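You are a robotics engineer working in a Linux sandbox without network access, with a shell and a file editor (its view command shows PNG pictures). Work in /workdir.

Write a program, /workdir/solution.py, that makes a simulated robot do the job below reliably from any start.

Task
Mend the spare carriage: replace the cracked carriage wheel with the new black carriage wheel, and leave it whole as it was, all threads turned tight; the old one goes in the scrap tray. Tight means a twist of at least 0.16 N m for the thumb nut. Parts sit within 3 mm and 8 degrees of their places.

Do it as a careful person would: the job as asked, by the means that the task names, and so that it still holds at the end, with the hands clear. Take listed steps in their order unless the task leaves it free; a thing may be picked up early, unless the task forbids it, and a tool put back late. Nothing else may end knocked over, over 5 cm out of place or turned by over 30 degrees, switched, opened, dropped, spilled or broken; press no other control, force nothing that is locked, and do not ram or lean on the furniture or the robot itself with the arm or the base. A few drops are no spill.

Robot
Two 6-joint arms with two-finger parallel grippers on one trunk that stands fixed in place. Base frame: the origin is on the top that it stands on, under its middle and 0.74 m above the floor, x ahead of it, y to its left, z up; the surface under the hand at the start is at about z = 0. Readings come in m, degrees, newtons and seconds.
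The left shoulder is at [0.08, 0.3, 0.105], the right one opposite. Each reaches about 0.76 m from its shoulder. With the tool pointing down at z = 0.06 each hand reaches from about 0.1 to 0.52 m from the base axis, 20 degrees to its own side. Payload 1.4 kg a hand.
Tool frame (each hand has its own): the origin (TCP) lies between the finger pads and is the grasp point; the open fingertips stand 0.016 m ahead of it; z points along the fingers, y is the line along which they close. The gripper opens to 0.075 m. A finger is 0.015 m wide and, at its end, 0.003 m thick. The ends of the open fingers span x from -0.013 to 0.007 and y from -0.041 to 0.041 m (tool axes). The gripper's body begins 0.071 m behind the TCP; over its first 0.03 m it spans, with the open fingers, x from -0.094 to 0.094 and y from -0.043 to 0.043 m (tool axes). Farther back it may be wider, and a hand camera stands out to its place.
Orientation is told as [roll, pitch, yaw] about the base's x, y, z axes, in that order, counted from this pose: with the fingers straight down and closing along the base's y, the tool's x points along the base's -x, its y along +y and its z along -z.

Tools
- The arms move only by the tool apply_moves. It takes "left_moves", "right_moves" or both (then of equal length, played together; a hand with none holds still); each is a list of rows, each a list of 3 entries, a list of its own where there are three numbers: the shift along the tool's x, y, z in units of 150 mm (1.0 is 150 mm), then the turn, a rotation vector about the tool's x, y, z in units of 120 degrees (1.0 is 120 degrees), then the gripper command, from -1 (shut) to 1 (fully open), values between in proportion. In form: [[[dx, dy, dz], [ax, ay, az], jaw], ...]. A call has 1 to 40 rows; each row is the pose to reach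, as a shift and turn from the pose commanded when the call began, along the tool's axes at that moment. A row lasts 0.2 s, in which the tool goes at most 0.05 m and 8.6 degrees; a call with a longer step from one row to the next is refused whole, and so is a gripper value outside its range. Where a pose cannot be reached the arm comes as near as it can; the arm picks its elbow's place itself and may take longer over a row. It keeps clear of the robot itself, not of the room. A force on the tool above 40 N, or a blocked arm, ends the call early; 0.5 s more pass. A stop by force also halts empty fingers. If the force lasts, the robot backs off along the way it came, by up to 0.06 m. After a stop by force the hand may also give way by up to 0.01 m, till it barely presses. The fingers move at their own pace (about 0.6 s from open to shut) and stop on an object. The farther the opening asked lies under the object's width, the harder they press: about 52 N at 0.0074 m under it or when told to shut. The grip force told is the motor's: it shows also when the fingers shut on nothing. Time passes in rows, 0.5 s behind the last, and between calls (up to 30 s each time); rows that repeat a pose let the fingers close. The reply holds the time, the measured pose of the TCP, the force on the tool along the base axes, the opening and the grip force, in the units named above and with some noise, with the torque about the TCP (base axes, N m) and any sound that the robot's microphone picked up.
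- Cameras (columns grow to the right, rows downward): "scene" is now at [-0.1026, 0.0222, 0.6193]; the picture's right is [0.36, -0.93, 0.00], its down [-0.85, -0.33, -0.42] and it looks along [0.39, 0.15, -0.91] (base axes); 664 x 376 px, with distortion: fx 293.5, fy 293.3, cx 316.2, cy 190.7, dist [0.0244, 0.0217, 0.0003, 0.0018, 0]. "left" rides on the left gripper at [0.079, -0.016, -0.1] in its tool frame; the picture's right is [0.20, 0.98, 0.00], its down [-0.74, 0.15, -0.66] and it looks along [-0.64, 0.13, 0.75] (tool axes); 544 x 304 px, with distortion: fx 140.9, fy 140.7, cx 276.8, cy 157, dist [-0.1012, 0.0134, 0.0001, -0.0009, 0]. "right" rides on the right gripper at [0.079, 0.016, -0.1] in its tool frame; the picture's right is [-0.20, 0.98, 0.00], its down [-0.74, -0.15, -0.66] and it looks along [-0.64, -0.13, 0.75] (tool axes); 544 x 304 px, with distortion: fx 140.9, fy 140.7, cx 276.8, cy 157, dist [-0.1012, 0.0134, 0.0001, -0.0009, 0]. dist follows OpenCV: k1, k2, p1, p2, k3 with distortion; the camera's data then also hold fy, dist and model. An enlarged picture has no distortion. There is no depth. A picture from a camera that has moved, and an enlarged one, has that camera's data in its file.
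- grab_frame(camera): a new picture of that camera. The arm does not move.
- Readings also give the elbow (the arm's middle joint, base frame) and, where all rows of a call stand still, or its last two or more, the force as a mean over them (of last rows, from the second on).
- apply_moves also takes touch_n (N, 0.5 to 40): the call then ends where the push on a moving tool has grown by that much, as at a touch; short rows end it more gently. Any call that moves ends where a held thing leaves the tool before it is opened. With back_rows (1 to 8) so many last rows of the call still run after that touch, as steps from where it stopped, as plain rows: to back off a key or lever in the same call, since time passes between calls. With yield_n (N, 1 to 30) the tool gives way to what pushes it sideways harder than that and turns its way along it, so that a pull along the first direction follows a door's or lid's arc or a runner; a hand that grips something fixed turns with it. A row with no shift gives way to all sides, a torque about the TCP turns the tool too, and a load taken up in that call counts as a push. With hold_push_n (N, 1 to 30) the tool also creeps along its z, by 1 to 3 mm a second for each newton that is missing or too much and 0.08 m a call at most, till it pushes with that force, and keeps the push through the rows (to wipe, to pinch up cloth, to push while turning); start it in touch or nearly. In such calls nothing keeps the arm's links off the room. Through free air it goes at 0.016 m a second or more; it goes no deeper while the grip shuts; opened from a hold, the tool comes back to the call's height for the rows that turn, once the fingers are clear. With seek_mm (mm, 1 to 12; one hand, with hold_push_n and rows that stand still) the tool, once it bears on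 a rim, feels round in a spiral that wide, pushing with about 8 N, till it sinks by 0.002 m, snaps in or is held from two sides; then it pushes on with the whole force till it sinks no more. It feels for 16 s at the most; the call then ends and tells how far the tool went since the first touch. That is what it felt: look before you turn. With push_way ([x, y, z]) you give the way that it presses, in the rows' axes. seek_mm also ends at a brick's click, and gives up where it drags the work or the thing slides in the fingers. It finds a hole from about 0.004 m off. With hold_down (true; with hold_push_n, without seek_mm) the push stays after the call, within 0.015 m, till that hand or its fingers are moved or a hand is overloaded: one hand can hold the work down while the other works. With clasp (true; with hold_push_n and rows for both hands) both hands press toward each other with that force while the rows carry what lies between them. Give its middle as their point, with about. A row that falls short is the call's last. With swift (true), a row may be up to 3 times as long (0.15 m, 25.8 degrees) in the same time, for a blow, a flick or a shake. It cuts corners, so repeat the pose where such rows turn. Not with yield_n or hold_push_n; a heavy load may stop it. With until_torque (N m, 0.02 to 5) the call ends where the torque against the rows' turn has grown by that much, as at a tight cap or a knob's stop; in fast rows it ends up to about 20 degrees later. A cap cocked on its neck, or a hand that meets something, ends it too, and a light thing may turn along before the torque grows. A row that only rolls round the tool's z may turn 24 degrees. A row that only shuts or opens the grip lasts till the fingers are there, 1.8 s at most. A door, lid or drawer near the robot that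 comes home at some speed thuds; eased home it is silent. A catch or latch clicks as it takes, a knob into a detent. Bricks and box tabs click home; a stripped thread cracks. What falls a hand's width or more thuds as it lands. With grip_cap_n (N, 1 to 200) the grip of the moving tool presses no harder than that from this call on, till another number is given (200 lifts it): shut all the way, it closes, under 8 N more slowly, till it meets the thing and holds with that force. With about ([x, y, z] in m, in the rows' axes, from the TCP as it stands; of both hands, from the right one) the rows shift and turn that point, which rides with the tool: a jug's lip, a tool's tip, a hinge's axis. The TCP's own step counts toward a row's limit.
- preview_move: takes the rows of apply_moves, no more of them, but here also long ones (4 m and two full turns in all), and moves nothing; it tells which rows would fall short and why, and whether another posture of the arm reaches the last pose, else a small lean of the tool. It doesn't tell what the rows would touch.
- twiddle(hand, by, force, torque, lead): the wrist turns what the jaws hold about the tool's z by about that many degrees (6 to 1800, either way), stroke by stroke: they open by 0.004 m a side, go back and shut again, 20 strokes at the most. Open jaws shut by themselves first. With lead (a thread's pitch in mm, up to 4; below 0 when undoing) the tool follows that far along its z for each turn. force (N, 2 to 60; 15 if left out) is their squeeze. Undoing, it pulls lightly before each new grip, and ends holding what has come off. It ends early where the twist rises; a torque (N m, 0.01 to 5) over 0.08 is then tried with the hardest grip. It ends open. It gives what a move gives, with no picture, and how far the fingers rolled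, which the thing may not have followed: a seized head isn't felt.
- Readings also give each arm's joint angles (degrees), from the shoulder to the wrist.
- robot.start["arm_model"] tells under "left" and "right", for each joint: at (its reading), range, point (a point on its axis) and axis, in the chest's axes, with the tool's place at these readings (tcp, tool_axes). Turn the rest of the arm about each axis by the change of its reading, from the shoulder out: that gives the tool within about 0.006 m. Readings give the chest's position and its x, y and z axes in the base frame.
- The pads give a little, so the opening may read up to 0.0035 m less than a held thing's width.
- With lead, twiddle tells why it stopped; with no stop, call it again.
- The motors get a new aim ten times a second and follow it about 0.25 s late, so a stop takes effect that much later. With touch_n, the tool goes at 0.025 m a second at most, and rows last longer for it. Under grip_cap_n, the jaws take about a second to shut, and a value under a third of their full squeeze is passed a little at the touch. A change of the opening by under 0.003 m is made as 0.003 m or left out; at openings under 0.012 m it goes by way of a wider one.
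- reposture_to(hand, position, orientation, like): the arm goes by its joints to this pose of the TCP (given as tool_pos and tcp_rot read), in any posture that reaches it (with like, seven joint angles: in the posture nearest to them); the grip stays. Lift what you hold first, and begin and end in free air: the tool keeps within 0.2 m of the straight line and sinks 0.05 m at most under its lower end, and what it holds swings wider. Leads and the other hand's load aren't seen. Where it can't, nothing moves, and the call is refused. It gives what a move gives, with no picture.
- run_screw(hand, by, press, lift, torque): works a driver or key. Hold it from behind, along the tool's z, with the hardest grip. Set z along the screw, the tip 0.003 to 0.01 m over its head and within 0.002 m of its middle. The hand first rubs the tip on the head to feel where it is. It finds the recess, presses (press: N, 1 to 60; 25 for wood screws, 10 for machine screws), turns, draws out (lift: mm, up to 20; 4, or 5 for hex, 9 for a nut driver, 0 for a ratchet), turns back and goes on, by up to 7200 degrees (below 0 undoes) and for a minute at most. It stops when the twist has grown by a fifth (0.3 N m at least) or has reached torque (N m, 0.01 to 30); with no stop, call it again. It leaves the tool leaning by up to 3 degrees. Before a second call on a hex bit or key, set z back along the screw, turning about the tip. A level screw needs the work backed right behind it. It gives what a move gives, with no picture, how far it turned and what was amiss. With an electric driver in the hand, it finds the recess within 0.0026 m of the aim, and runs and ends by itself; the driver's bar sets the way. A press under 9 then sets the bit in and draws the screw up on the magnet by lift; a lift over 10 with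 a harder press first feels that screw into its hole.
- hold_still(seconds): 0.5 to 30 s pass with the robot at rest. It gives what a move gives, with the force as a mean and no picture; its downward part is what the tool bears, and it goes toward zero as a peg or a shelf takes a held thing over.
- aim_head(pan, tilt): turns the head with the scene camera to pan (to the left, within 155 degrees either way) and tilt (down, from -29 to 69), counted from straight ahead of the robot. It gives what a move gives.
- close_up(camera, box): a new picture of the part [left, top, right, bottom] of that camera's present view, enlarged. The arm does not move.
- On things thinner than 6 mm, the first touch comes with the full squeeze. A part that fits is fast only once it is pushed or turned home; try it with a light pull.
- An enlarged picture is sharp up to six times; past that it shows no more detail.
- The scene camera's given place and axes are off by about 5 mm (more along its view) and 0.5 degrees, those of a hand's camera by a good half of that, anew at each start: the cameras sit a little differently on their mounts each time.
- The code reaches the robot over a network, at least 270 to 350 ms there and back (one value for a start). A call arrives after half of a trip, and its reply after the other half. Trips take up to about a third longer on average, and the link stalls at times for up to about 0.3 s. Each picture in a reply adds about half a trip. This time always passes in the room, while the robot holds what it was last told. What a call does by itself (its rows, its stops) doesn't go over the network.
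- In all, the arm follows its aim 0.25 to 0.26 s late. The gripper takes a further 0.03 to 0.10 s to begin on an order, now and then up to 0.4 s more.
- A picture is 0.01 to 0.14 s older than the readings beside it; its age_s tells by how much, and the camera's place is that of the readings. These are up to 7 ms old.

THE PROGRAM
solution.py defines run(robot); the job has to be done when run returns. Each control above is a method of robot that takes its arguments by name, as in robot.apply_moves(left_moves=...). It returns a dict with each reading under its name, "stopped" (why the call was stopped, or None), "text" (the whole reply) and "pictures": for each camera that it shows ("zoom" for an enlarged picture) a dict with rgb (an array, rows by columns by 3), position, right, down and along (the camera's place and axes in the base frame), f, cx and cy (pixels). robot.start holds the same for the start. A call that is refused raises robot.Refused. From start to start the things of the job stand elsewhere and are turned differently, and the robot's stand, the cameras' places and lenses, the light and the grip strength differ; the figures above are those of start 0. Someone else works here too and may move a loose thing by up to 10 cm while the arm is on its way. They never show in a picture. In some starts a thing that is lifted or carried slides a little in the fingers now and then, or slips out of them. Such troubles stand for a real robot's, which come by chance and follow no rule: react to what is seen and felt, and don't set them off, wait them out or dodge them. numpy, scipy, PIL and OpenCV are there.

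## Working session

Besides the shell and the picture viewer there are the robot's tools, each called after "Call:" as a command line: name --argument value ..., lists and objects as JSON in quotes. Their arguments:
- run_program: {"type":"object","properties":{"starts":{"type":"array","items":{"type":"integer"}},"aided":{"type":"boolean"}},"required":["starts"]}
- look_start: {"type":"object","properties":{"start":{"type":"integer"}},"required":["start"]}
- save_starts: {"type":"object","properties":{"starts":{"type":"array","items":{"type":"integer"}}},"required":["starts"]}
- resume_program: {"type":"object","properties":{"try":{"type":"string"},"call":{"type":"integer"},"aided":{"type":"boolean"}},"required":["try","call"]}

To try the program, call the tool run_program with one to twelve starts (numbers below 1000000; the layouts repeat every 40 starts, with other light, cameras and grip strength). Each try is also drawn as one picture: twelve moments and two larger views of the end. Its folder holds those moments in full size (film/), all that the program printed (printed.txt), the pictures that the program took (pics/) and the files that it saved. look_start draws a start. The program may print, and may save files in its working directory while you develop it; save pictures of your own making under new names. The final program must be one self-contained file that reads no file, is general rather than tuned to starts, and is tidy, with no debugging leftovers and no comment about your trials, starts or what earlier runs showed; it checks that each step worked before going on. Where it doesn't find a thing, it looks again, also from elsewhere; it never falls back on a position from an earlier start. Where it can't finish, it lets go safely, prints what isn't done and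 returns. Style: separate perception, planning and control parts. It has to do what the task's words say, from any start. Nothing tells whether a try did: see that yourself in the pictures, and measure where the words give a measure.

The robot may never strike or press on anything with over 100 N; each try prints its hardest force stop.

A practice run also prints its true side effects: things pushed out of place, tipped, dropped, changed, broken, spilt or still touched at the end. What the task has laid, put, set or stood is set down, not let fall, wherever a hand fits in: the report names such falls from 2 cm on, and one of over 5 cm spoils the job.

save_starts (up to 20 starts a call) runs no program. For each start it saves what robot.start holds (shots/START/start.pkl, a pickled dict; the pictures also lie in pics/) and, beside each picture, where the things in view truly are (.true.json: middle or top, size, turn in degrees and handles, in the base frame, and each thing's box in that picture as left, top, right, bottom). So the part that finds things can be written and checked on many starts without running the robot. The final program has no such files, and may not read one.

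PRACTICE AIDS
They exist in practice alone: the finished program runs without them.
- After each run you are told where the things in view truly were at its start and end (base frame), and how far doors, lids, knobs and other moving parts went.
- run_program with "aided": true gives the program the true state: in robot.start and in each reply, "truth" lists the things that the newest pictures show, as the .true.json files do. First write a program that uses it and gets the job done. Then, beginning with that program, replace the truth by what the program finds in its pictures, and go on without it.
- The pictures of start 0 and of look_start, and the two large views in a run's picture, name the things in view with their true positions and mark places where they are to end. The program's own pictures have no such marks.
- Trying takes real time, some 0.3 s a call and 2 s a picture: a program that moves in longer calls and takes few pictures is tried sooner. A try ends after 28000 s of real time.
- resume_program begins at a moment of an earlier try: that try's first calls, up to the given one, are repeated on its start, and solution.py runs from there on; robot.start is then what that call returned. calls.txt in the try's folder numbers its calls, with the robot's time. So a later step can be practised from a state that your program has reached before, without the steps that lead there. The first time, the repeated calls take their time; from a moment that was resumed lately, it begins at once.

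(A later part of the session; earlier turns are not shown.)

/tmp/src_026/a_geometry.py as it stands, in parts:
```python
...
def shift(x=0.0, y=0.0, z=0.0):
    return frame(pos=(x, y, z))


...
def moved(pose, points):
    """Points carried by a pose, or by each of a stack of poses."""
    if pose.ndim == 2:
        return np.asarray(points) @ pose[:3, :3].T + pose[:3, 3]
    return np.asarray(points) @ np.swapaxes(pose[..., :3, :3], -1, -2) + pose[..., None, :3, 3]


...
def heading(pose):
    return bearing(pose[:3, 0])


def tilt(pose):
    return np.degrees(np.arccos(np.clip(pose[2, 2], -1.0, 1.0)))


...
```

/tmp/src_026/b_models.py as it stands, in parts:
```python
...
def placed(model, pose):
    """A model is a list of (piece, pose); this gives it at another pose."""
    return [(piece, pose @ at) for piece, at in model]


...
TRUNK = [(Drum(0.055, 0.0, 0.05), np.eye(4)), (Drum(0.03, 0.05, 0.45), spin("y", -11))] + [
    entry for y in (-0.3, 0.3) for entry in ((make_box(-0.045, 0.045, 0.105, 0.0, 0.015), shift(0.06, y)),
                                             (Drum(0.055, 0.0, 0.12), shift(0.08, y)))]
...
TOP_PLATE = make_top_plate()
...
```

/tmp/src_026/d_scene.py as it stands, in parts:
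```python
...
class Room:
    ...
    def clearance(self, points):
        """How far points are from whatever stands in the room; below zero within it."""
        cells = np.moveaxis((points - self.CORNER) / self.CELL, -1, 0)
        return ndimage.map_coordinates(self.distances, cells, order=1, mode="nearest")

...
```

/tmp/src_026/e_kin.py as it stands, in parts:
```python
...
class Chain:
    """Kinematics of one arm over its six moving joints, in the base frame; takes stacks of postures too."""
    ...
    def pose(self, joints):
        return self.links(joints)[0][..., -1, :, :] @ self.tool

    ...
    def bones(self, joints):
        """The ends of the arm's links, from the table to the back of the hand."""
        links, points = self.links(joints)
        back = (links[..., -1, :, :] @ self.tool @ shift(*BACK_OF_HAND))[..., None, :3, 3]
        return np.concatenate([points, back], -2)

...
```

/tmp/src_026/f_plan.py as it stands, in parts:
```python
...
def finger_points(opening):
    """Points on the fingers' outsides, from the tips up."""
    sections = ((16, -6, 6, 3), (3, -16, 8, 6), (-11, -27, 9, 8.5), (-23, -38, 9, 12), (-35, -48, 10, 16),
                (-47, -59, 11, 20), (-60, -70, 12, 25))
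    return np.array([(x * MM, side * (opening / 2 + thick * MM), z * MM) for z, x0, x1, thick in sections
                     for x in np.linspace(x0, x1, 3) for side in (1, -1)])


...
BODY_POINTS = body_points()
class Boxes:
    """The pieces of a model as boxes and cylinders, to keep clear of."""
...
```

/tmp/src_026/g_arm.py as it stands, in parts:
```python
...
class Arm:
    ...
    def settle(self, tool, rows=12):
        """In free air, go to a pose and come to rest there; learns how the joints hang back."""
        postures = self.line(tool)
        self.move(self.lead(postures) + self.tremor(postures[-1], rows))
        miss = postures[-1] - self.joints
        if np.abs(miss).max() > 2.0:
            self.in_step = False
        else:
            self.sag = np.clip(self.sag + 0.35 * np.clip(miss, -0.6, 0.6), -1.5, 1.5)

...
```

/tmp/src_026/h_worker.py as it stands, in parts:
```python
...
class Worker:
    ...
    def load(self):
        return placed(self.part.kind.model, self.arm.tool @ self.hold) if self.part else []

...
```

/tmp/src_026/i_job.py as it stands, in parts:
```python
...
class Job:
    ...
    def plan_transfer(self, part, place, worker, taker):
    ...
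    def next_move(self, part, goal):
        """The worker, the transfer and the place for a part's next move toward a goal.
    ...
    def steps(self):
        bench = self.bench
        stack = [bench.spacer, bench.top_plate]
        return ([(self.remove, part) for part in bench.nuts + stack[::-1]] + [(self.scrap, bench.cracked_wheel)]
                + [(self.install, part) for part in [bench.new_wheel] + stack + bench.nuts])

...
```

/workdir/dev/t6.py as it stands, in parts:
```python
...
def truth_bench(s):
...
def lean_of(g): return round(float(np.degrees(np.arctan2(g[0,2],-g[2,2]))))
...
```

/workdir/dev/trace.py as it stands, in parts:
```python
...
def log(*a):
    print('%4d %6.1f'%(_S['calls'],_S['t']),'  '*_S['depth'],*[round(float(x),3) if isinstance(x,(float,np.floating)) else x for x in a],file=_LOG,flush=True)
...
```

```bash
cd /workdir/dev; cat > t40.py <<'E'
"""clearances in the model where the robot refused to come near its own body"""
from lib import *
import re
num=lambda s:[float(x) for x in re.findall(r'-?\d+\.?\d*',s)]
names=['foot','pole','Rplate','Rcol','Lplate','Lcol']
for d in sorted(glob.glob('../runs/0[12]*')):
    try: L=open(d+'/log.txt').read().split('\n')
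    except: continue
    S={int(l.split()[0]):l.split() for l in open(d+'/sends.txt')} if glob.glob(d+'/sends.txt') else {}
    st=pickle.load(open('../shots/0/start.pkl','rb'))
    for k,l in enumerate(L):
        if 'would meet' in l:
            c=int(l.split()[0]); r=S.get(c)
            if r is None: continue
            side=r[1]; v=np.array(r[5:],float).reshape(-1,6); ch=Chain(st,side); q=v[5]; T=ch.pose(q)
            P=moved(T,np.vstack([BODY_POINTS,finger_points(.05)])); b=ch.bones(q)
            print(d[-12:],c,side[0],(T[:3,3]*1e3).round(),'h%.0f t%.0f'%(heading(T),180-tilt(T)),{n:round(Boxes([e]).clearance(P).min()*1e3) for n,e in zip(names,TRUNK) if Boxes([e]).clearance(P).min()<.1},'q',q.round(),l.split('short by')[1])
E
python3 t40.py; sed -n 1,97p ../src/e_kin.py
```

```text
/017_start12 542 l [157. 174.  40.] h129 t1 {'Lplate': 44, 'Lcol': -2} q [ 52. -13. 135.  57.  90.   1.]  0.004 m and 0.0 degrees)
/017_start12 545 l [157. 173.  39.] h129 t1 {'Lplate': 45, 'Lcol': -2} q [ 52. -13. 135.  56.  90.   1.]  0.006 m and 0.0 degrees)
/017_start12 548 l [159. 172.  39.] h129 t1 {'Lplate': 47, 'Lcol': 0} q [ 52. -13. 135.  56.  90.   1.]  0.003 m and 0.0 degrees)
/017_start12 551 l [160. 171.  36.] h129 t1 {'Lplate': 48, 'Lcol': 1} q [ 52. -12. 136.  55.  90.   1.]  0.007 m and 0.0 degrees)
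/017_start12 554 l [160. 171.  34.] h129 t1 {'Lplate': 48, 'Lcol': 0} q [ 52. -12. 136.  55.  90.   1.]  0.005 m and 0.0 degrees)
/017_start12 568 l [158. 174.  42.] h128 t1 {'Lplate': 45, 'Lcol': -2} q [ 52. -13. 135.  57.  90.  -0.]  0.004 m and 0.0 degrees)
/017_start12 571 l [159. 173.  41.] h128 t1 {'Lplate': 46, 'Lcol': -2} q [ 52. -13. 135.  57.  90.  -0.]  0.006 m and 0.0 degrees)
/017_start12 574 l [160. 173.  41.] h128 t1 {'Lplate': 47, 'Lcol': -1} q [ 52. -13. 135.  56.  90.  -0.]  0.005 m and 0.0 degrees)
/017_start12 577 l [160. 172.  40.] h128 t2 {'Lplate': 48, 'Lcol': 0} q [ 52. -13. 135.  56.  90.  -0.]  0.004 m and 0.0 degrees)
/017_start12 580 l [161. 171.  39.] h128 t2 {'Lplate': 49, 'Lcol': 0} q [ 52. -13. 135.  56.  90.  -0.]  0.006 m and 0.0 degrees)
/017_start12 594 l [159. 173.  38.] h129 t1 {'Lplate': 45, 'Lcol': -1} q [ 52. -12. 136.  56.  90.   0.]  0.007 m and 0.0 degrees)
/017_start12 597 l [160. 173.  37.] h129 t1 {'Lplate': 46, 'Lcol': -1} q [ 52. -12. 136.  55.  90.   0.]  0.006 m and 0.0 degrees)
/017_start12 600 l [160. 172.  36.] h129 t1 {'Lplate': 47, 'Lcol': 0} q [ 52. -12. 136.  55.  90.   0.]  0.006 m and 0.0 degrees)
/017_start12 603 l [161. 172.  36.] h129 t2 {'Lplate': 48, 'Lcol': 0} q [ 52. -12. 136.  55.  90.   0.]  0.004 m and 0.0 degrees)
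/017_start12 606 l [162. 171.  35.] h129 t2 {'Lplate': 49, 'Lcol': 1} q [ 51. -12. 136.  54.  90.   0.]  0.004 m and 0.0 degrees)
/017_start12 620 l [161. 171.  36.] h128 t1 {'Lplate': 48, 'Lcol': 1} q [ 51. -12. 136.  55.  90.  -0.]  0.009 m and 0.0 degrees)
/017_start12 623 l [162. 171.  34.] h128 t1 {'Lplate': 49, 'Lcol': 2} q [ 51. -12. 136.  54.  90.  -0.]  0.003 m and 0.0 degrees)
/017_start12 626 l [162. 171.  33.] h128 t1 {'Lplate': 49, 'Lcol': 2} q [ 51. -12. 136.  54.  90.  -0.]  0.004 m and 0.0 degrees)
/017_start12 629 l [162. 170.  33.] h128 t2 {'Lplate': 49, 'Lcol': 2} q [ 51. -12. 136.  54.  90.  -0.]  0.005 m and 0.0 degrees)
/017_start12 632 l [162. 170.  33.] h128 t2 {'Lplate': 49, 'Lcol': 2} q [ 51. -12. 136.  54.  90.  -0.]  0.005 m and 0.0 degrees)
/018_start63 231 l [160.  81.  31.] h129 t35 {'foot': 73, 'Lplate': 22, 'Lcol': 36} q [ 71. -25. 149.  23. 102.  17.]  0.007 m and 0.0 degrees)
/018_start63 234 l [159.  81.  29.] h129 t34 {'foot': 72, 'Lplate': 20, 'Lcol': 36} q [ 71. -24. 150.  22. 102.  17.]  0.006 m and 0.0 degrees)
/018_start63 237 l [161.  78.  20.] h130 t34 {'foot': 69, 'Lplate': 13, 'Lcol': 39} q [ 71. -22. 151.  19. 102.  17.]  0.016 m and 2.0 degrees)
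s/020_start3 216 r [ 204. -110.   32.] h-123 t37 {'Rplate': 19, 'Rcol': 28} q [ 53. -29. 153.  20.  89.  -3.]  0.004 m and 0.0 degrees)
s/020_start3 218 r [ 204. -110.   30.] h-123 t37 {'Rplate': 18, 'Rcol': 28} q [ 53. -29. 153.  19.  89.  -3.]  0.007 m and 1.0 degrees)
s/020_start3 220 r [ 203. -110.   30.] h-123 t37 {'Rplate': 18, 'Rcol': 28} q [ 53. -29. 153.  19.  89.  -3.]  0.01 m and 1.0 degrees)
s/020_start3 247 r [ 208. -105.   29.] h-123 t37 {'Rplate': 20, 'Rcol': 34} q [ 53. -27. 152.  17.  90.  -3.]  0.01 m and 1.0 degrees)
/020_start32 745 r [  48. -427.  110.] h78 t19 {'Rplate': 78, 'Rcol': 25} q [-99. -42. 134.  69.  88.   3.]  0.01 m and 6.0 degrees)
/021_start36 513 l [205. 107.  33.] h129 t37 {'Lplate': 23, 'Lcol': 30} q [ 53. -28. 152.  19.  90.   1.]  0.005 m and 0.0 degrees)
/021_start36 515 l [205. 106.  33.] h128 t37 {'Lplate': 23, 'Lcol': 31} q [ 53. -28. 152.  19.  90.   1.]  0.004 m and 0.0 degrees)
/021_start36 915 r [ 19. 155.  98.] h-117 t45 {'foot': 32, 'pole': -21, 'Lplate': 73, 'Lcol': 88} q [102.  16.  99.  27. 116.  30.]  0.03 m and 2.0 degrees)
/021_start36 1068 r [ 18. 155.  97.] h-117 t44 {'foot': 32, 'pole': -21, 'Lplate': 72, 'Lcol': 88} q [102.  17.  99.  27. 116.  30.]  0.029 m and 2.0 degrees)
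/021_start36 1076 r [ 51. 155.  98.] h-125 t44 {'foot': 33, 'pole': -6, 'Lplate': 71, 'Lcol': 70} q [ 97.  16. 100.  27. 114.  32.]  0.006 m and 1.0 degrees)
/021_start36 1150 r [ 18. 155.  99.] h-116 t44 {'foot': 33, 'pole': -20, 'Lplate': 74, 'Lcol': 88} q [102.  17.  99.  27. 116.  30.]  0.028 m and 2.0 degrees)
s/021_start5 1092 l [230. 145.  30.] h127 t39 {'Lplate': 27, 'Lcol': 15} q [ 44. -34. 156.  18.  91.  -7.]  0.003 m and 0.0 degrees)
/025_start28 654 l [187. 125.  27.] h26 t38 {'foot': 29, 'pole': 51, 'Lplate': 57, 'Lcol': 94} q [ 90.   6. 138.  50. 125. -61.]  0.004 m and 1.0 degrees)
/025_start28 657 l [187. 123.  22.] h26 t38 {'foot': 22, 'pole': 48, 'Lplate': 58, 'Lcol': 96} q [ 90.   8. 138.  49. 125. -61.]  0.005 m and 1.0 degrees)
/025_start28 660 l [187. 123.  22.] h26 t38 {'foot': 23, 'pole': 48, 'Lplate': 58, 'Lcol': 96} q [ 90.   8. 138.  49. 125. -61.]  0.007 m and 1.0 degrees)
/025_start28 663 l [187. 123.  22.] h26 t38 {'foot': 23, 'pole': 48, 'Lplate': 58, 'Lcol': 96} q [ 90.   8. 138.  49. 125. -61.]  0.007 m and 1.0 degrees)
/025_start28 666 l [187. 123.  22.] h26 t38 {'foot': 23, 'pole': 48, 'Lplate': 58, 'Lcol': 96} q [ 90.   8. 138.  49. 125. -61.]  0.007 m and 1.0 degrees)
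025_start302 654 r [ 211. -277.  110.] h-174 t21 {'Rcol': 21} q [  7. -38. 133.  63.  89.   1.]  0.01 m and 7.0 degrees)
025_start302 657 r [ 211. -275.  100.] h-166 t17 {'Rcol': 19} q [ 11. -34. 133.  63.  91.  -3.]  0.003 m and 4.0 degrees)
025_start302 660 r [ 211. -276.  100.] h-166 t17 {'Rcol': 20} q [ 11. -34. 133.  63.  91.  -3.]  0.011 m and 7.0 degrees)
025_start302 663 r [ 211. -276.  100.] h-166 t17 {'Rcol': 20} q [ 11. -34. 133.  63.  91.  -3.]  0.01 m and 7.0 degrees)
025_start302 666 r [ 211. -276.  100.] h-166 t17 {'Rcol': 20} q [ 11. -34. 133.  63.  91.  -3.]  0.013 m and 7.0 degrees)
025_start302 669 r [ 211. -276.  101.] h-166 t17 {'Rcol': 20} q [ 11. -34. 133.  63.  91.  -3.]  0.012 m and 7.0 degrees)
025_start302 672 r [ 211. -276.  101.] h-166 t17 {'Rcol': 20} q [ 11. -34. 133.  63.  91.  -3.]  0.011 m and 7.0 degrees)
s/025_start5 614 l [221. 147.  40.] h128 t40 {'Lplate': 24, 'Lcol': 8} q [ 45. -38. 156.  22.  90.  -6.]  0.008 m and 1.0 degrees)
s/025_start5 616 l [221. 147.  39.] h128 t40 {'Lplate': 24, 'Lcol': 7} q [ 45. -38. 156.  22.  90.  -6.]  0.004 m and 0.0 degrees)
s/025_start5 618 l [221. 147.  39.] h128 t40 {'Lplate': 24, 'Lcol': 7} q [ 45. -38. 156.  22.  90.  -6.]  0.004 m and 0.0 degrees)
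s/025_start5 620 l [221. 147.  39.] h128 t40 {'Lplate': 23, 'Lcol': 7} q [ 45. -38. 156.  22.  90.  -6.]  0.003 m and 0.0 degrees)
026_start302 551 r [133.  22.  21.] h-43 t28 {'foot': 2, 'pole': 34, 'Lplate': 62, 'Lcol': 90} q [ 92.  40.  84.  76. 110. -41.]  0.012 m and 2.0 degrees)
027_start350 279 l [143.  79.  28.] h111 t31 {'foot': 70, 'pole': 97, 'Lplate': 27, 'Lcol': 34} q [ 71. -23. 148.  24.  92.   1.]  0.004 m and 0.0 degrees)
027_start350 282 l [144.  79.  26.] h111 t31 {'foot': 70, 'pole': 98, 'Lplate': 24, 'Lcol': 34} q [ 71. -23. 149.  24.  92.   1.]  0.004 m and 1.0 degrees)
027_start350 285 l [144.  80.  25.] h111 t31 {'foot': 70, 'pole': 98, 'Lplate': 24, 'Lcol': 34} q [ 71. -23. 149.  23.  92.   1.]  0.007 m and 0.0 degrees)
027_start350 288 l [144.  80.  25.] h111 t31 {'foot': 69, 'pole': 97, 'Lplate': 24, 'Lcol': 34} q [ 71. -23. 149.  23.  92.   1.]  0.008 m and 1.0 degrees)
027_start350 291 l [143.  80.  25.] h111 t31 {'foot': 69, 'pole': 97, 'Lplate': 24, 'Lcol': 34} q [ 71. -23. 149.  24.  92.   1.]  0.008 m and 1.0 degrees)


# ======================================================================
# Planning: the arm's chain
# ======================================================================

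class Chain:
    """Kinematics of one arm over its six moving joints, in the base frame; takes stacks of postures too."""

    ELBOW, LEAST_BEND = 2, 20.0

    def __init__(self, start, side):
        model = start["arm_model"][side]
        chest = frame(np.array(start["chest axes"], float).T, start["chest position"])
        self.moving = [i for i, (low, high) in enumerate(model["range"]) if high > low]
        self.rest = np.array(model["at"], float)[self.moving]
        self.low, self.high = np.array(model["range"], float)[self.moving].T
        self.points = moved(chest, model["point"])[self.moving]
        self.axes = unit(np.array(model["axis"])[self.moving] @ chest[:3, :3].T)
        axes = Rotation.from_matrix(np.array(model["tool_axes"]).T).as_matrix()
        self.tool = chest @ frame(axes, model["tcp"])
        self.foot = self.points[0, :2]
        upper, lower = unit(np.diff(self.points[self.ELBOW - 1:self.ELBOW + 2], axis=0))
        self.straight = self.rest[self.ELBOW] - np.degrees(np.arccos(upper @ lower))
        self.low[self.ELBOW] = self.straight + self.LEAST_BEND

    def stretch(self, joints):
        """How near the arm is to its full stretch: 0 with the elbow well bent, 1 at the least bend allowed."""
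        return np.maximum(0.0, 1.0 - (joints[..., self.ELBOW] - self.low[self.ELBOW]) / 35.0)

    def links(self, joints):
        """How each link has moved from the model's posture, and where its joint is."""
        turns = rotations(self.axes * np.radians(joints - self.rest)[..., None])
        links = np.zeros(turns.shape[:-2] + (4, 4))
        links[..., :3, :3], links[..., 3, 3] = turns, 1.0
        links[..., :3, 3] = self.points - (turns @ self.points[..., None])[..., 0]
        for k in range(1, len(self.axes)):
            links[..., k, :, :] = links[..., k - 1, :, :] @ links[..., k, :, :]
        return links, (links[..., :3, :3] @ self.points[..., None])[..., 0] + links[..., :3, 3]

    def pose(self, joints):
        return self.links(joints)[0][..., -1, :, :] @ self.tool

    def pose_and_slopes(self, joints):
        """The tool's pose, and its shift (m) and turn (radians) for a degree of each joint."""
        links, points = self.links(joints)
        pose = links[..., -1, :, :] @ self.tool
        axes = (links[..., :3, :3] @ self.axes[..., None])[..., 0]
        slopes = np.concatenate([np.cross(axes, pose[..., None, :3, 3] - points), axes], -1)
        return pose, np.radians(np.swapaxes(slopes, -1, -2))

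    def seed(self, target):
        """The model's posture, swung round toward a target."""
        joints = np.zeros(target.shape[:-2] + (1,)) + self.rest
        way = bearing(target[..., :2, 3] - self.foot) - bearing(self.tool[:2, 3] - self.foot)
        joints[..., 0] += wrapped(way) * np.sign(self.axes[0, 2])
        return joints

    def joints_for(self, target, seed=None, lever=0.1, margin=0.0):
        """The joints nearest to a pose, and how far that falls short (turns weighed by 'lever')."""
        low, high, scale = self.low + margin, self.high - margin, np.r_[1, 1, 1, lever, lever, lever]
        joints = np.clip(self.seed(target) if seed is None else np.zeros(target.shape[:-2] + (1,)) + seed, low, high)

        def step_for(slopes, miss):
            across = np.swapaxes(slopes, -1, -2)
            return np.linalg.solve(across @ slopes + 1e-9 * np.eye(6), across @ miss[..., None])[..., 0]

        for _ in range(25):
            pose, slopes = self.pose_and_slopes(joints)
            miss, slopes = pose_error(target, pose) * scale, slopes * scale[:, None]
            step = step_for(slopes, miss)
            stuck = ((joints <= low) & (step < 0)) | ((joints >= high) & (step > 0))
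            if stuck.any():
                step = step_for(slopes * ~stuck[..., None, :], miss)
            size = np.abs(step).max(-1, keepdims=True)
            if size.max() < 2e-3:
                break
            joints = np.clip(joints + step / np.maximum(1.0, size / 25.0), low, high)
        return joints, np.linalg.norm(miss, axis=-1)

    def aloft(self, swing):
        """A raised, drawn-in posture that leaves the table in view, swung round to a heading."""
        return self.joints_for(upright((*self.foot, 0.35), swing) @ shift(0.26) @ spin("y", -50) @ frame(FINGERS_DOWN))[0]

    def bones(self, joints):
        """The ends of the arm's links, from the table to the back of the hand."""
        links, points = self.links(joints)
        back = (links[..., -1, :, :] @ self.tool @ shift(*BACK_OF_HAND))[..., None, :3, 3]
        return np.concatenate([points, back], -2)

    def body(self, joints):
        """A rough model of the whole arm."""
        ball = unit([p for p in itertools.product((-1, 0, 1), repeat=3) if any(p)])
        bones = self.bones(joints)
        balls = bones[:, None] + LINK_RADIUS * ball
        links = [Piece(np.vstack(ends)) for ends in zip(balls, balls[1:])] + [Piece(bones[2] + ELBOW_RADIUS * ball)]
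        return model_of(*links) + placed(model_of(*HAND_BODY), self.pose(joints))
```

```bash
cd /workdir; python3 - <<'E'
import sys; sys.path.append('/workdir/dev'); from sub import sub
sub('src/g_arm.py','''            self.in_step = False
        else:
            self.sag =''','''            self.in_step = False
        if self.in_step:
            self.sag =''')
E
cd dev; cat > t41.py <<'E'
"""trunk clearance of the hand's body in the chosen plans"""
from t6 import *
TB=Boxes(TRUNK)
for s in map(int,sys.argv[1:]):
    job=truth_bench(s); b=job.bench; out=[]
    t=job.plan_transfer(b.top_plate,'table',job.workers[0],job.workers[0]); job.reserved=placed(TOP_PLATE,t.end) if t else []
    for step,part in job.steps():
        place={'remove':'table','scrap':'tray','install':'carriage'}[step.__name__]
        if part.place=='lost' or (place=='tray' and b.tray.place=='lost'): out.append('??'); part.place=place if place!='tray' else 'lost'; part.pose=shift(2.0); continue
        try: w,t,pl=job.next_move(part,place)
        except Trouble: out.append('--'); part.place='lost'; continue
        c=[TB.clearance(moved(p@t.grip,BODY_POINTS)).min()*1e3 for p in (t.start,t.end)]
        out.append(f'{w.arm.side[0]}{lean_of(t.grip)}:{t.cost:.1f}'+(f'<{min(c):.0f}>' if min(c)<50 else '')+('' if pl==place else '!'))
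        part.place,part.pose=place,t.end
    print(s,' '.join(out),flush=True)
E
(python3 t41.py $(seq 0 19) > /tmp/a.txt &  python3 t41.py $(seq 20 39) > /tmp/b.txt; wait); cat /tmp/a.txt /tmp/b.txt | tee /tmp/t41_before.txt
```

```text
0 r0:0.5 r10:1.0 r0:1.3 r10:1.9 r0:0.9 l10:0.4 r0:0.0<45> r0:0.0 r10:1.2 r0:0.0 r10:0.4 r0:0.6
1 r0:0.6 r0:1.2<42> r0:1.9 r15:1.6 r0:1.2<32> l15:0.7 r-10:1.0 r0:0.0<37> r15:0.8 r0:0.0 r0:0.2<42> r-10:0.8
2 r0:0.5 r10:0.9<50> r10:1.3 r5:1.1 r0:0.8 ?? r0:0.0 r0:0.0 r5:0.2 r0:0.0 r5:0.3 r10:0.4<46>
3 r0:0.5 r15:1.4 r15:1.3 r15:1.5 r0:0.8 l15:0.9 r0:0.0 r0:0.0 r15:0.8 r0:0.0 r15:0.9 r15:0.7
4 l0:1.0 l0:1.1<43> l0:1.7<45> l10:1.2 l0:1.0 l20:1.9 l0:0.0<46> l0:0.0 l10:0.4 l0:0.0 l0:0.0<43> l0:0.4<45>
5 l0:0.5 l15:1.3 l10:1.1 l10:1.0 l0:0.8 l15:1.1 l0:0.0 l0:0.0 l10:0.3 l0:0.0 l15:0.7 l10:0.3
6 r0:0.5 r5:0.8 r10:1.1 r5:1.4 r0:1.0 ?? r-10:2.3 r0:0.0 r5:0.2 r0:0.0 r5:0.2 r10:0.3
7 l5:0.6 l25:2.6<41> l15:1.6 l15:2.0 l5:1.1 l30:4.3 l0:0.0<48> l5:0.1 l15:1.2 l5:0.1 l25:1.9<41> l15:0.7
8 l0:0.5 l15:1.2 l15:1.3<35> l15:1.4 l0:0.7 l10:0.5 l-20:3.7 l0:0.0 l15:0.7 l0:0.0 l15:0.7 l15:0.7<35>
9 l0:0.5 l10:1.0 l0:1.6<48> l10:1.6 l0:1.1<37> l15:1.0 l0:0.0 l0:0.0<37> l10:0.7 l0:0.0 l10:0.4 l0:0.6<48>
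10 r0:0.5 r0:1.9 r-10:1.8 r15:1.6 r0:0.8 l10:0.4 r0:0.0 r0:0.0 r15:0.9 r0:0.0 r0:1.1 r0:0.9<49>
11 l0:0.5 l15:1.2<35> l10:1.0 l10:1.1 l0:0.7 l30:3.7 l0:0.0 l0:0.0 l10:0.3 l0:0.0 l15:0.7<35> l10:0.3
12 l0:0.8 l0:1.2 l-10:2.2 l20:2.0 l0:1.2<38> l25:2.1 l0:0.0 l0:0.0<38> l20:1.3 l0:0.0 l0:0.4 l-10:1.1
13 l0:1.0 l10:1.4<44> l5:1.3 l5:0.9 l0:0.9 l25:2.8 l0:0.0<41> l0:0.0 l5:0.3 l0:0.0 l10:0.3<44> l5:0.1
14 l0:0.8<48> l15:2.2<19> l-10:2.0 l20:1.9 l0:1.1 ?? l0:0.0 l0:0.0 l20:1.3 l0:0.0<48> l15:1.3<19> l-10:1.1
15 r0:0.6 r0:0.8 r0:1.8 r10:1.1 r0:1.2<32> r30:3.3 r0:0.0 r0:0.0<37> r10:0.4 r0:0.0 r0:0.0 r0:0.4
16 l0:0.5 l10:1.6<27> l0:1.7<45> l15:1.9 l0:1.0 l0:0.1 l0:0.1 l0:0.0 l15:0.8 l0:0.0 l10:0.8<27> l0:0.6<45>
17 l0:0.6 l5:1.8<32> l-10:2.9 l15:2.9 l10:1.5 l30:2.7 l0:0.0 l0:0.2 l15:1.7 l0:0.0 l5:0.6<32> l-10:1.1
18 r0:0.5 r15:1.3<40> r15:1.6<32> r15:1.4 r0:0.8 r15:1.1 r0:0.0 r0:0.0 r15:0.7 r0:0.0 r15:0.7<40> r15:0.8<32>
19 l5:0.6 l25:2.5 l15:1.5<34> l15:2.1 l5:1.1 l25:8.1 l0:0.0 l5:0.1 l15:1.2 l5:0.1 l25:1.9 l15:0.7<34>
20 l0:0.8 l0:1.6 l0:1.8<43> l15:2.1 l0:1.1 l25:2.5 l20:1.8 l0:0.0 l15:1.2 l0:0.0 l0:0.6 l0:0.7<43>
21 r0:0.5 r0:1.7 r0:1.4<49> r15:1.5 r10:0.8 l10:0.4 r0:0.0 r5:0.2 r15:0.8 r0:0.0 r0:1.1 r0:0.6<49>
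22 r0:0.7 r0:2.1<49> r0:2.2<42> r15:2.0 r0:1.0 l10:0.4 r0:0.0 r0:0.0 r15:1.3 r0:0.0 r0:1.3<49> r0:1.0<42>
23 l0:0.8 l-10:2.3<17> l20:2.6 l20:1.8 l0:1.3 l0:0.1 l0:0.1<39> l0:0.0 l20:1.2 l0:0.0 l-10:1.1<30> l20:1.2
24 l0:1.0 l5:1.3<47> l10:1.5 l10:1.1 l0:0.9 l20:1.3 l0:0.6<18> l0:0.0 l10:0.4 l0:0.0 l5:0.2<47> l10:0.3
25 l0:0.5 l20:1.8 l20:1.8<25> l15:1.8 l0:0.7 l25:2.0 l20:2.3 l0:0.0 l15:1.1 l0:0.0 l20:1.3 l20:1.2<25>
26 l0:0.7 l10:1.6<21> l0:1.9 l10:1.5 l5:1.4 l15:0.9 l0:0.0 l5:0.3 l10:0.4 l0:0.0 l10:0.3<21> l0:0.4
27 l0:1.3<42> l0:1.5<43> l5:2.1 l5:1.7 l0:1.7 l20:1.5 l10:1.3 l0:0.0 l5:0.2 l0:0.0<42> l0:0.0<43> l5:0.1
28 l0:1.0 l0:1.6<45> l15:2.0<41> l15:1.9 l0:1.0 l20:1.3 l-35:4.7<14> l0:0.0 l15:1.2 l0:0.0 l0:0.6<45> l15:0.8<41>
29 l5:0.8 l25:2.6 l20:2.7 l20:2.0 l5:1.1 l25:3.4 l0:0.1<19> l5:0.1 l20:1.3 l5:0.1 l25:1.9 l20:1.7
30 l0:0.5 l10:1.1 l5:1.0 l5:1.2 l0:0.8<48> l25:10.1 l0:0.0 l0:0.0<48> l5:0.3 l0:0.0 l10:0.3 l5:0.2
31 l0:0.5 l10:1.0<42> l0:1.0 l5:0.8 l0:0.8 l40:11.0 l20:2.0 l0:0.0 l5:0.1 l0:0.0 l10:0.3<42> l0:0.1
32 l0:0.9 l0:1.4 l0:1.9 l15:1.7 l0:1.0 l20:1.2 l-10:0.5<20> l0:0.0 l15:1.0 l0:0.0 l0:0.4 l0:0.8
33 r0:0.6 r5:0.9 r0:2.0<44> r20:2.0 r0:1.1<35> r30:3.2 r0:0.4 r0:0.0<35> r20:1.3 r0:0.0 r0:0.2 r0:0.9<44>
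34 l0:0.5 l10:0.9 l10:0.9<44> l10:1.0 l0:0.6 l25:1.9 l20:1.2 l0:0.0 l10:0.3 l0:0.0 l10:0.4 l10:0.3<44>
35 r0:0.5 r10:1.0 r5:0.8<50> r10:1.1 r0:0.7 l10:0.4 r0:0.0<38> r0:0.0 r10:0.4 r0:0.0 r10:0.4 r5:0.1<50>
36 l0:0.5 l20:2.5 l0:2.5 l20:2.3 l0:0.8<48> l20:2.5 l0:0.0 l0:0.0<48> l20:1.6 l0:0.0 l20:1.9 l0:1.8
37 l0:0.6 l5:0.9 l0:2.1<35> l10:1.3 l0:1.0 ?? l25:3.2 l0:0.0 l10:0.6 l0:0.0 l5:0.1 l0:0.8<35>
38 l0:0.5 l15:1.5<35> l-10:1.6 l15:1.8 l0:0.9<48> l25:2.3 l10:0.3 l0:0.0<48> l15:1.0 l0:0.0 l15:0.9<35> l-10:0.8
39 l0:0.9 l5:1.1 l0:1.5<45> l10:1.1 l0:1.2<38> l10:0.4 l0:0.0 l0:0.0<38> l10:0.4 l0:0.0 l5:0.1 l0:0.4<45>
```

```bash
cd /workdir; dev/build.sh; wc -l solution.py; awk 'length>128' solution.py | wc -l; cat src/c_fit.py; python3 -m pyflakes solution.py 2>&1 | head; grep -n -i "debug\|trial\|start [0-9]\|earlier run\|TODO\|open(\|imwrite\|pickle\|truth" solution.py
```

```text
2302 solution.py
0

# ======================================================================
# Perception: fitting models to pictures
# ======================================================================

class Picture:
    """A picture with its camera. 'pose' is the camera's place as the robot reads it."""

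    def __init__(self, shot):
        self.rgb = cv2.GaussianBlur(np.asarray(shot["rgb"], np.float32), (0, 0), 0.7)
        self.height, self.width = self.rgb.shape[:2]
        self.focal, self.centre = float(shot["f"]), np.array([shot["cx"], shot["cy"]], float)
        axes = np.array([shot["right"], shot["down"], shot["along"]], float).T
        self.pose = frame(Rotation.from_matrix(axes).as_matrix(), shot["position"])
        self.distortion = np.array(shot.get("dist", np.zeros(5)), float)
        self.floor = 0.06 * float(np.percentile(self.rgb, 80)) + 2.0

    def logs(self, rgb):
        return np.log(rgb + self.floor)

    def soft_logs(self):
        return cv2.GaussianBlur(self.logs(self.rgb), (0, 0), 1.6)

    def project(self, points):
        """Pixels of points given in the camera's frame."""
        flat = points[..., :2] / np.maximum(points[..., 2:], 0.01)
        if self.distortion.any():
            squared = np.minimum((flat ** 2).sum(-1, keepdims=True), 6.0)
            flat = flat * (1 + self.distortion[0] * squared + self.distortion[1] * squared ** 2)
        return flat * self.focal + self.centre

    def rays(self, pixels):
        """Directions of pixels in the camera's frame."""
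        matrix = np.array([[self.focal, 0, self.centre[0]], [0, self.focal, self.centre[1]], [0, 0, 1]])
        flat = cv2.undistortPoints(np.array(pixels, float).reshape(-1, 1, 2), matrix, self.distortion)[:, 0]
        return np.c_[flat, np.ones(len(flat))]

    def inside(self, pixels, margin=0):
        return ((pixels >= margin) & (pixels <= (self.width - 1 - margin, self.height - 1 - margin))).all(-1)

    def colours(self, pixels):
        pixels = np.asarray(pixels, np.float32)
        return cv2.remap(self.rgb, pixels[..., 0], pixels[..., 1], cv2.INTER_LINEAR, borderMode=cv2.BORDER_REPLICATE)

    def paint(self, canvas, model, values):
        """Fill the outlines of a model that is given in the camera's frame."""
        for (piece, at), value in zip(model, values):
            if len(piece.hull):
                points = moved(at, piece.hull)
                if points[:, 2].max() > 0.02:
                    pixels = np.clip(self.project(points), -8000, 8000).round().astype(np.int32)
                    cv2.fillConvexPoly(canvas, cv2.convexHull(pixels), value)
        return canvas

    def outline(self, model):
        return self.paint(np.zeros((self.height, self.width), np.uint8), model, itertools.repeat(1))


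def spread(metres, degrees):
    """How far off a guessed pose may be, along and about its own three axes."""
    return np.r_[np.broadcast_to(metres, 3), np.radians(np.broadcast_to(degrees, 3))]


class Fit:
    """Fits a model's edges to a picture. Poses lead from the model to the camera.

    'cover' is a model, in the camera's frame, of what stands in front.
    """

    def __init__(self, picture, model, guess, doubt, cover=()):
        self.picture, self.model, self.guess, self.doubt = picture, model, guess, doubt
        self.covered = picture.outline(cover)
        self.pose, self.share, self.count, self.covariance = guess, 0.0, 0, np.diag(doubt ** 2)

    def samples(self, pose, with_hidden=False):
        """The model's edge samples that show at this pose."""
        eye = inverse(pose)[:3, 3]
        from_above = moved(inverse(self.model[0][1]), eye)[2] > 0
        model, rows, layers = self.model if from_above else self.model[::-1], [], []
        for layer, (piece, at) in enumerate(model, 1):
            edges = piece.edges(moved(inverse(at), eye))
            rows.append(np.c_[moved(at, edges[:, :3]), edges[:, 3:6] @ at[:3, :3].T, edges[:, 6]])
            layers.append(np.full(len(edges), layer))
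        rows, layers = np.vstack(rows), np.concatenate(layers)
        picture = self.picture
        canvas = picture.paint(np.zeros_like(self.covered), placed(model, pose), itertools.count(1))
        if not with_hidden:
            canvas[self.covered > 0] = 255
        canvas = cv2.dilate(canvas, np.ones((7, 7), np.uint8))
        points = moved(pose, rows[:, :3])
        pixels = picture.project(points)
        within = picture.inside(pixels, 3)
        u, v = np.clip(pixels, 0, (picture.width - 1, picture.height - 1)).astype(int).T
        return rows[(points[:, 2] > 0.03) & np.where(within, canvas[v, u] <= layers, with_hidden)]

    def in_picture(self, rows, pose):
        """Pixels and outward normals of edge samples."""
        pixels = self.picture.project(moved(pose, rows[:, :3]))
        along = unit(self.picture.project(moved(pose, rows[:, :3] + 1e-4 * rows[:, 3:6])) - pixels)
        return pixels, np.c_[-along[:, 1], along[:, 0]]

    @staticmethod
    def agreement(kinds, step):
        """How well a step in log colour suits each kind of edge (1: fully)."""
        signed = np.einsum("n...c,nc->n...", step, CONTRAST_WEIGHTS[kinds])
        unsigned = np.abs(step).max(-1) / CONTRASTS["any"][1]
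        return np.where((kinds == ANY).reshape((-1,) + (1,) * (signed.ndim - 1)), unsigned, signed)

    def merits(self, rows, pixels, normals):
        """How well edge samples suit the picture when they lie at each of several sets of pixels."""
        picture, sides, shown = self.picture, [], True
        for offset in (-3.0 * normals, 3.0 * normals):
            spots = (pixels + offset[:, None]).round().astype(int)
            u, v = np.clip(spots[..., 0], 0, picture.width - 1), np.clip(spots[..., 1], 0, picture.height - 1)
            shown = shown & (u == spots[..., 0]) & (v == spots[..., 1]) & (self.covered[v, u] == 0)
            sides.append(picture.soft_logs[v, u])
        merit = np.clip(self.agreement(rows[:, 6].astype(int), sides[0] - sides[1]), -0.5, 1.0)
        return np.where(shown, merit, 0.15)

    @staticmethod
    def weakest_side(merits, normals):
        """The mean merit of the edge samples on the side of a model where that is least."""
        weights = np.maximum(circle_points(1.0, 0.0, np.radians(np.arange(0, 360, 45)))[:, :2] @ normals.T, 0.0) ** 4
        return ((weights @ merits + 0.5).T / (weights.sum(1) + 1.0)).min(-1)

    def search(self, reach, turns, scales, keep=3):
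        """The best poses among those that show the model up to 'reach' pixels elsewhere."""
        steps = np.arange(-reach, reach + 1, 2 if reach < 50 else 3).astype(int)
        shifts = np.stack(np.meshgrid(steps, steps), -1).reshape(-1, 2)
        found = []
        for turn, scale in itertools.product(turns, scales):
            pose = frame(self.guess[:3, :3], self.guess[:3, 3] * scale) @ spin("z", turn)
            rows = self.samples(pose, with_hidden=True)
            rows = rows[::max(1, len(rows) // 130)]
            if len(rows) < 8:
                continue
            pixels, normals = self.in_picture(rows, pose)
            score, middle = self.merits(rows, pixels[:, None] + shifts, normals).mean(0), pixels.mean(0)
            for _ in range(keep):
                best = int(np.argmax(score))
                before, after = unit(self.picture.rays([middle, middle + shifts[best]]))
                found.append((score[best], from_twist(np.r_[0, 0, 0, np.cross(before, after)]) @ pose))
                score[np.abs(shifts - shifts[best]).max(1) < 9] = -9.0
        return [pose for _, pose in sorted(found, key=lambda item: -item[0])[:keep]]

    def at(self, guess):
        """The same fit, from another guess."""
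        other = copy.copy(self)
        other.guess = guess
        return other

    def slide(self, shifts, keep=3):
        """Scores and fits from the best of the guesses that shifts along its own axes give."""
        rows = self.samples(self.guess, with_hidden=True)
        rows = rows[::max(1, len(rows) // 30)]
        points = moved(self.guess, rows[:, :3])[:, None] + shifts @ self.guess[:3, :3].T
        normals = self.in_picture(rows, self.guess)[1]
        merits = self.merits(rows, self.picture.project(points), normals)
        score, found = merits.mean(0) + self.weakest_side(merits, normals), []
        for _ in range(keep):
            best = shifts[np.argmax(score)]
            found.append((score.max(), self.at(self.guess @ shift(*best))))
            score[np.abs(shifts - best).max(1) < 8 * MM] = -9.0
        return found

    def nearest_edges(self, rows, pixels, normals, reach):
        """For each sample, how far along its normal the most likely edge lies, and its merit."""
        offsets = np.arange(-reach - 3.0, reach + 3.01, 0.5)
        profile = self.picture.colours(pixels[:, None] + offsets[None, :, None] * normals[:, None])
        logs = self.picture.logs(profile)
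        slope = np.linalg.norm(profile[:, 2:] - profile[:, :-2], axis=-1)[:, 3:-3]
        merit = self.agreement(rows[:, 6].astype(int), logs[:, :-8] - logs[:, 8:])[:, 1:-1]
        before, here, after = slope[:, :-2], slope[:, 1:-1], slope[:, 2:]
        offsets = offsets[5:-5]
        merit = np.where((here >= before) & (here > after), np.clip(merit, 0, 1.5), 0.0)
        best = np.argmax(merit * np.exp(-0.5 * (offsets / reach) ** 2), 1)
        pick = np.arange(len(rows)), best
        bend = np.minimum(before[pick] - 2 * here[pick] + after[pick], -1e-6)
        fine = np.clip(0.25 * (before[pick] - after[pick]) / bend, -0.25, 0.25)
        return offsets[best] + fine, np.minimum(merit[pick], 1.0)

    def refine(self, pose, reaches=(9, 6, 4, 3, 2)):
        """Draw the model onto the picture's edges; gives (share of edges met, their number, pose, covariance)."""
        prior, grain = np.diag(self.doubt ** -2.0), max(1.0, 0.25 * MM * self.picture.focal / max(pose[2, 3], 0.05))
        for reach in np.maximum(reaches, round(2 * grain)):
            rows = self.samples(pose)
            if len(rows) < 10:
                return 0.0, 0, pose, np.diag(self.doubt ** 2)
            pixels, normals = self.in_picture(rows, pose)
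            offsets, merit = self.nearest_edges(rows, pixels, normals, reach)
            targets = pixels + offsets[:, None] * normals
            for _ in range(4):
                points = moved(pose, rows[:, :3])
                miss = ((targets - self.picture.project(points)) * normals).sum(1)
                across = -(normals * points[:, :2]).sum(1) / points[:, 2]
                pull = (np.c_[normals, across] * (self.picture.focal / points[:, 2:])) @ pose[:3, :3]
                slopes = np.c_[pull, np.cross(rows[:, :3], pull)]
                weights = np.where(merit > 0.25, merit, 0.0) / (1 + (miss / (0.35 * reach)) ** 2) ** 2 / 1.5
                normal_matrix = slopes.T @ (weights[:, None] * slopes) + prior
                off_guess = to_twist(inverse(self.guess) @ pose)
                pose = pose @ from_twist(np.linalg.solve(normal_matrix, slopes.T @ (weights * miss) - prior @ off_guess))
        met = (merit > 0.3) & (np.abs(miss) < 1.3 * grain)
        return float(met.mean()), int(met.sum()), pose, np.linalg.inv(normal_matrix)

    def support(self):
        """How much of the picture speaks for the fit."""
        return self.count * (1.0 + self.share)

    def quality(self):
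        """The share of edges met, held down where one side of the model is not met or much of it is hidden."""
        if self.count < 10:
            return 0.0
        rows = self.samples(self.pose)
        pixels, normals = self.in_picture(rows, self.pose)
        met = self.nearest_edges(rows, pixels, normals, 2)[1] > 0.3
        return min(self.share, self.weakest_side(met, normals) + 0.25,
                   self.count / (0.7 * len(self.samples(self.pose, with_hidden=True))))

    def solve(self, reach=0, turns=(0.0,), scales=(1.0,)):
        starts = [self.guess] + (self.search(reach, turns, scales) if reach else [])
        self.share, self.count, self.pose, self.covariance = max(
            (self.refine(start) for start in starts), key=lambda result: result[0] * result[1])
        return self
python3.13: No module named pyflakes
```

```bash
cd /workdir; python3 - <<'E'
import ast,re,collections
src=open('solution.py').read(); tree=ast.parse(src)
names=[]
for n in ast.walk(tree):
    if isinstance(n,(ast.FunctionDef,ast.ClassDef)): names.append(n.name)
    elif isinstance(n,ast.Name) and isinstance(n.ctx,ast.Store) and n.id.isupper(): names.append(n.id)
    elif isinstance(n,ast.Attribute) and isinstance(n.ctx,ast.Store): names.append(n.attr)
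    elif isinstance(n,ast.alias): names.append(n.name)
for n in sorted(set(names)):
    if len(re.findall(r'\b'+re.escape(n)+r'\b',src))<2: print('unused?',n)
E
sed -n '/def settle/,/def press/p' solution.py
```

```text
unused? numpy
    def settle(self, tool, rows=12):
        """In free air, go to a pose and come to rest there; learns how the joints hang back."""
        postures = self.line(tool)
        self.move(self.lead(postures) + self.tremor(postures[-1], rows))
        miss = postures[-1] - self.joints
        if np.abs(miss).max() > 2.0:
            self.in_step = False
        if self.in_step:
            self.sag = np.clip(self.sag + 0.35 * np.clip(miss, -0.6, 0.6), -1.5, 1.5)

    def press(self, tool, start, rows=20):
```

```bash
cd /workdir; cp -r src /tmp/src_028; cp solution.py /tmp/solution_028.py; md5sum solution.py
```

```text
165ec491628ca5bc01866621e1cbdde5  solution.py
```

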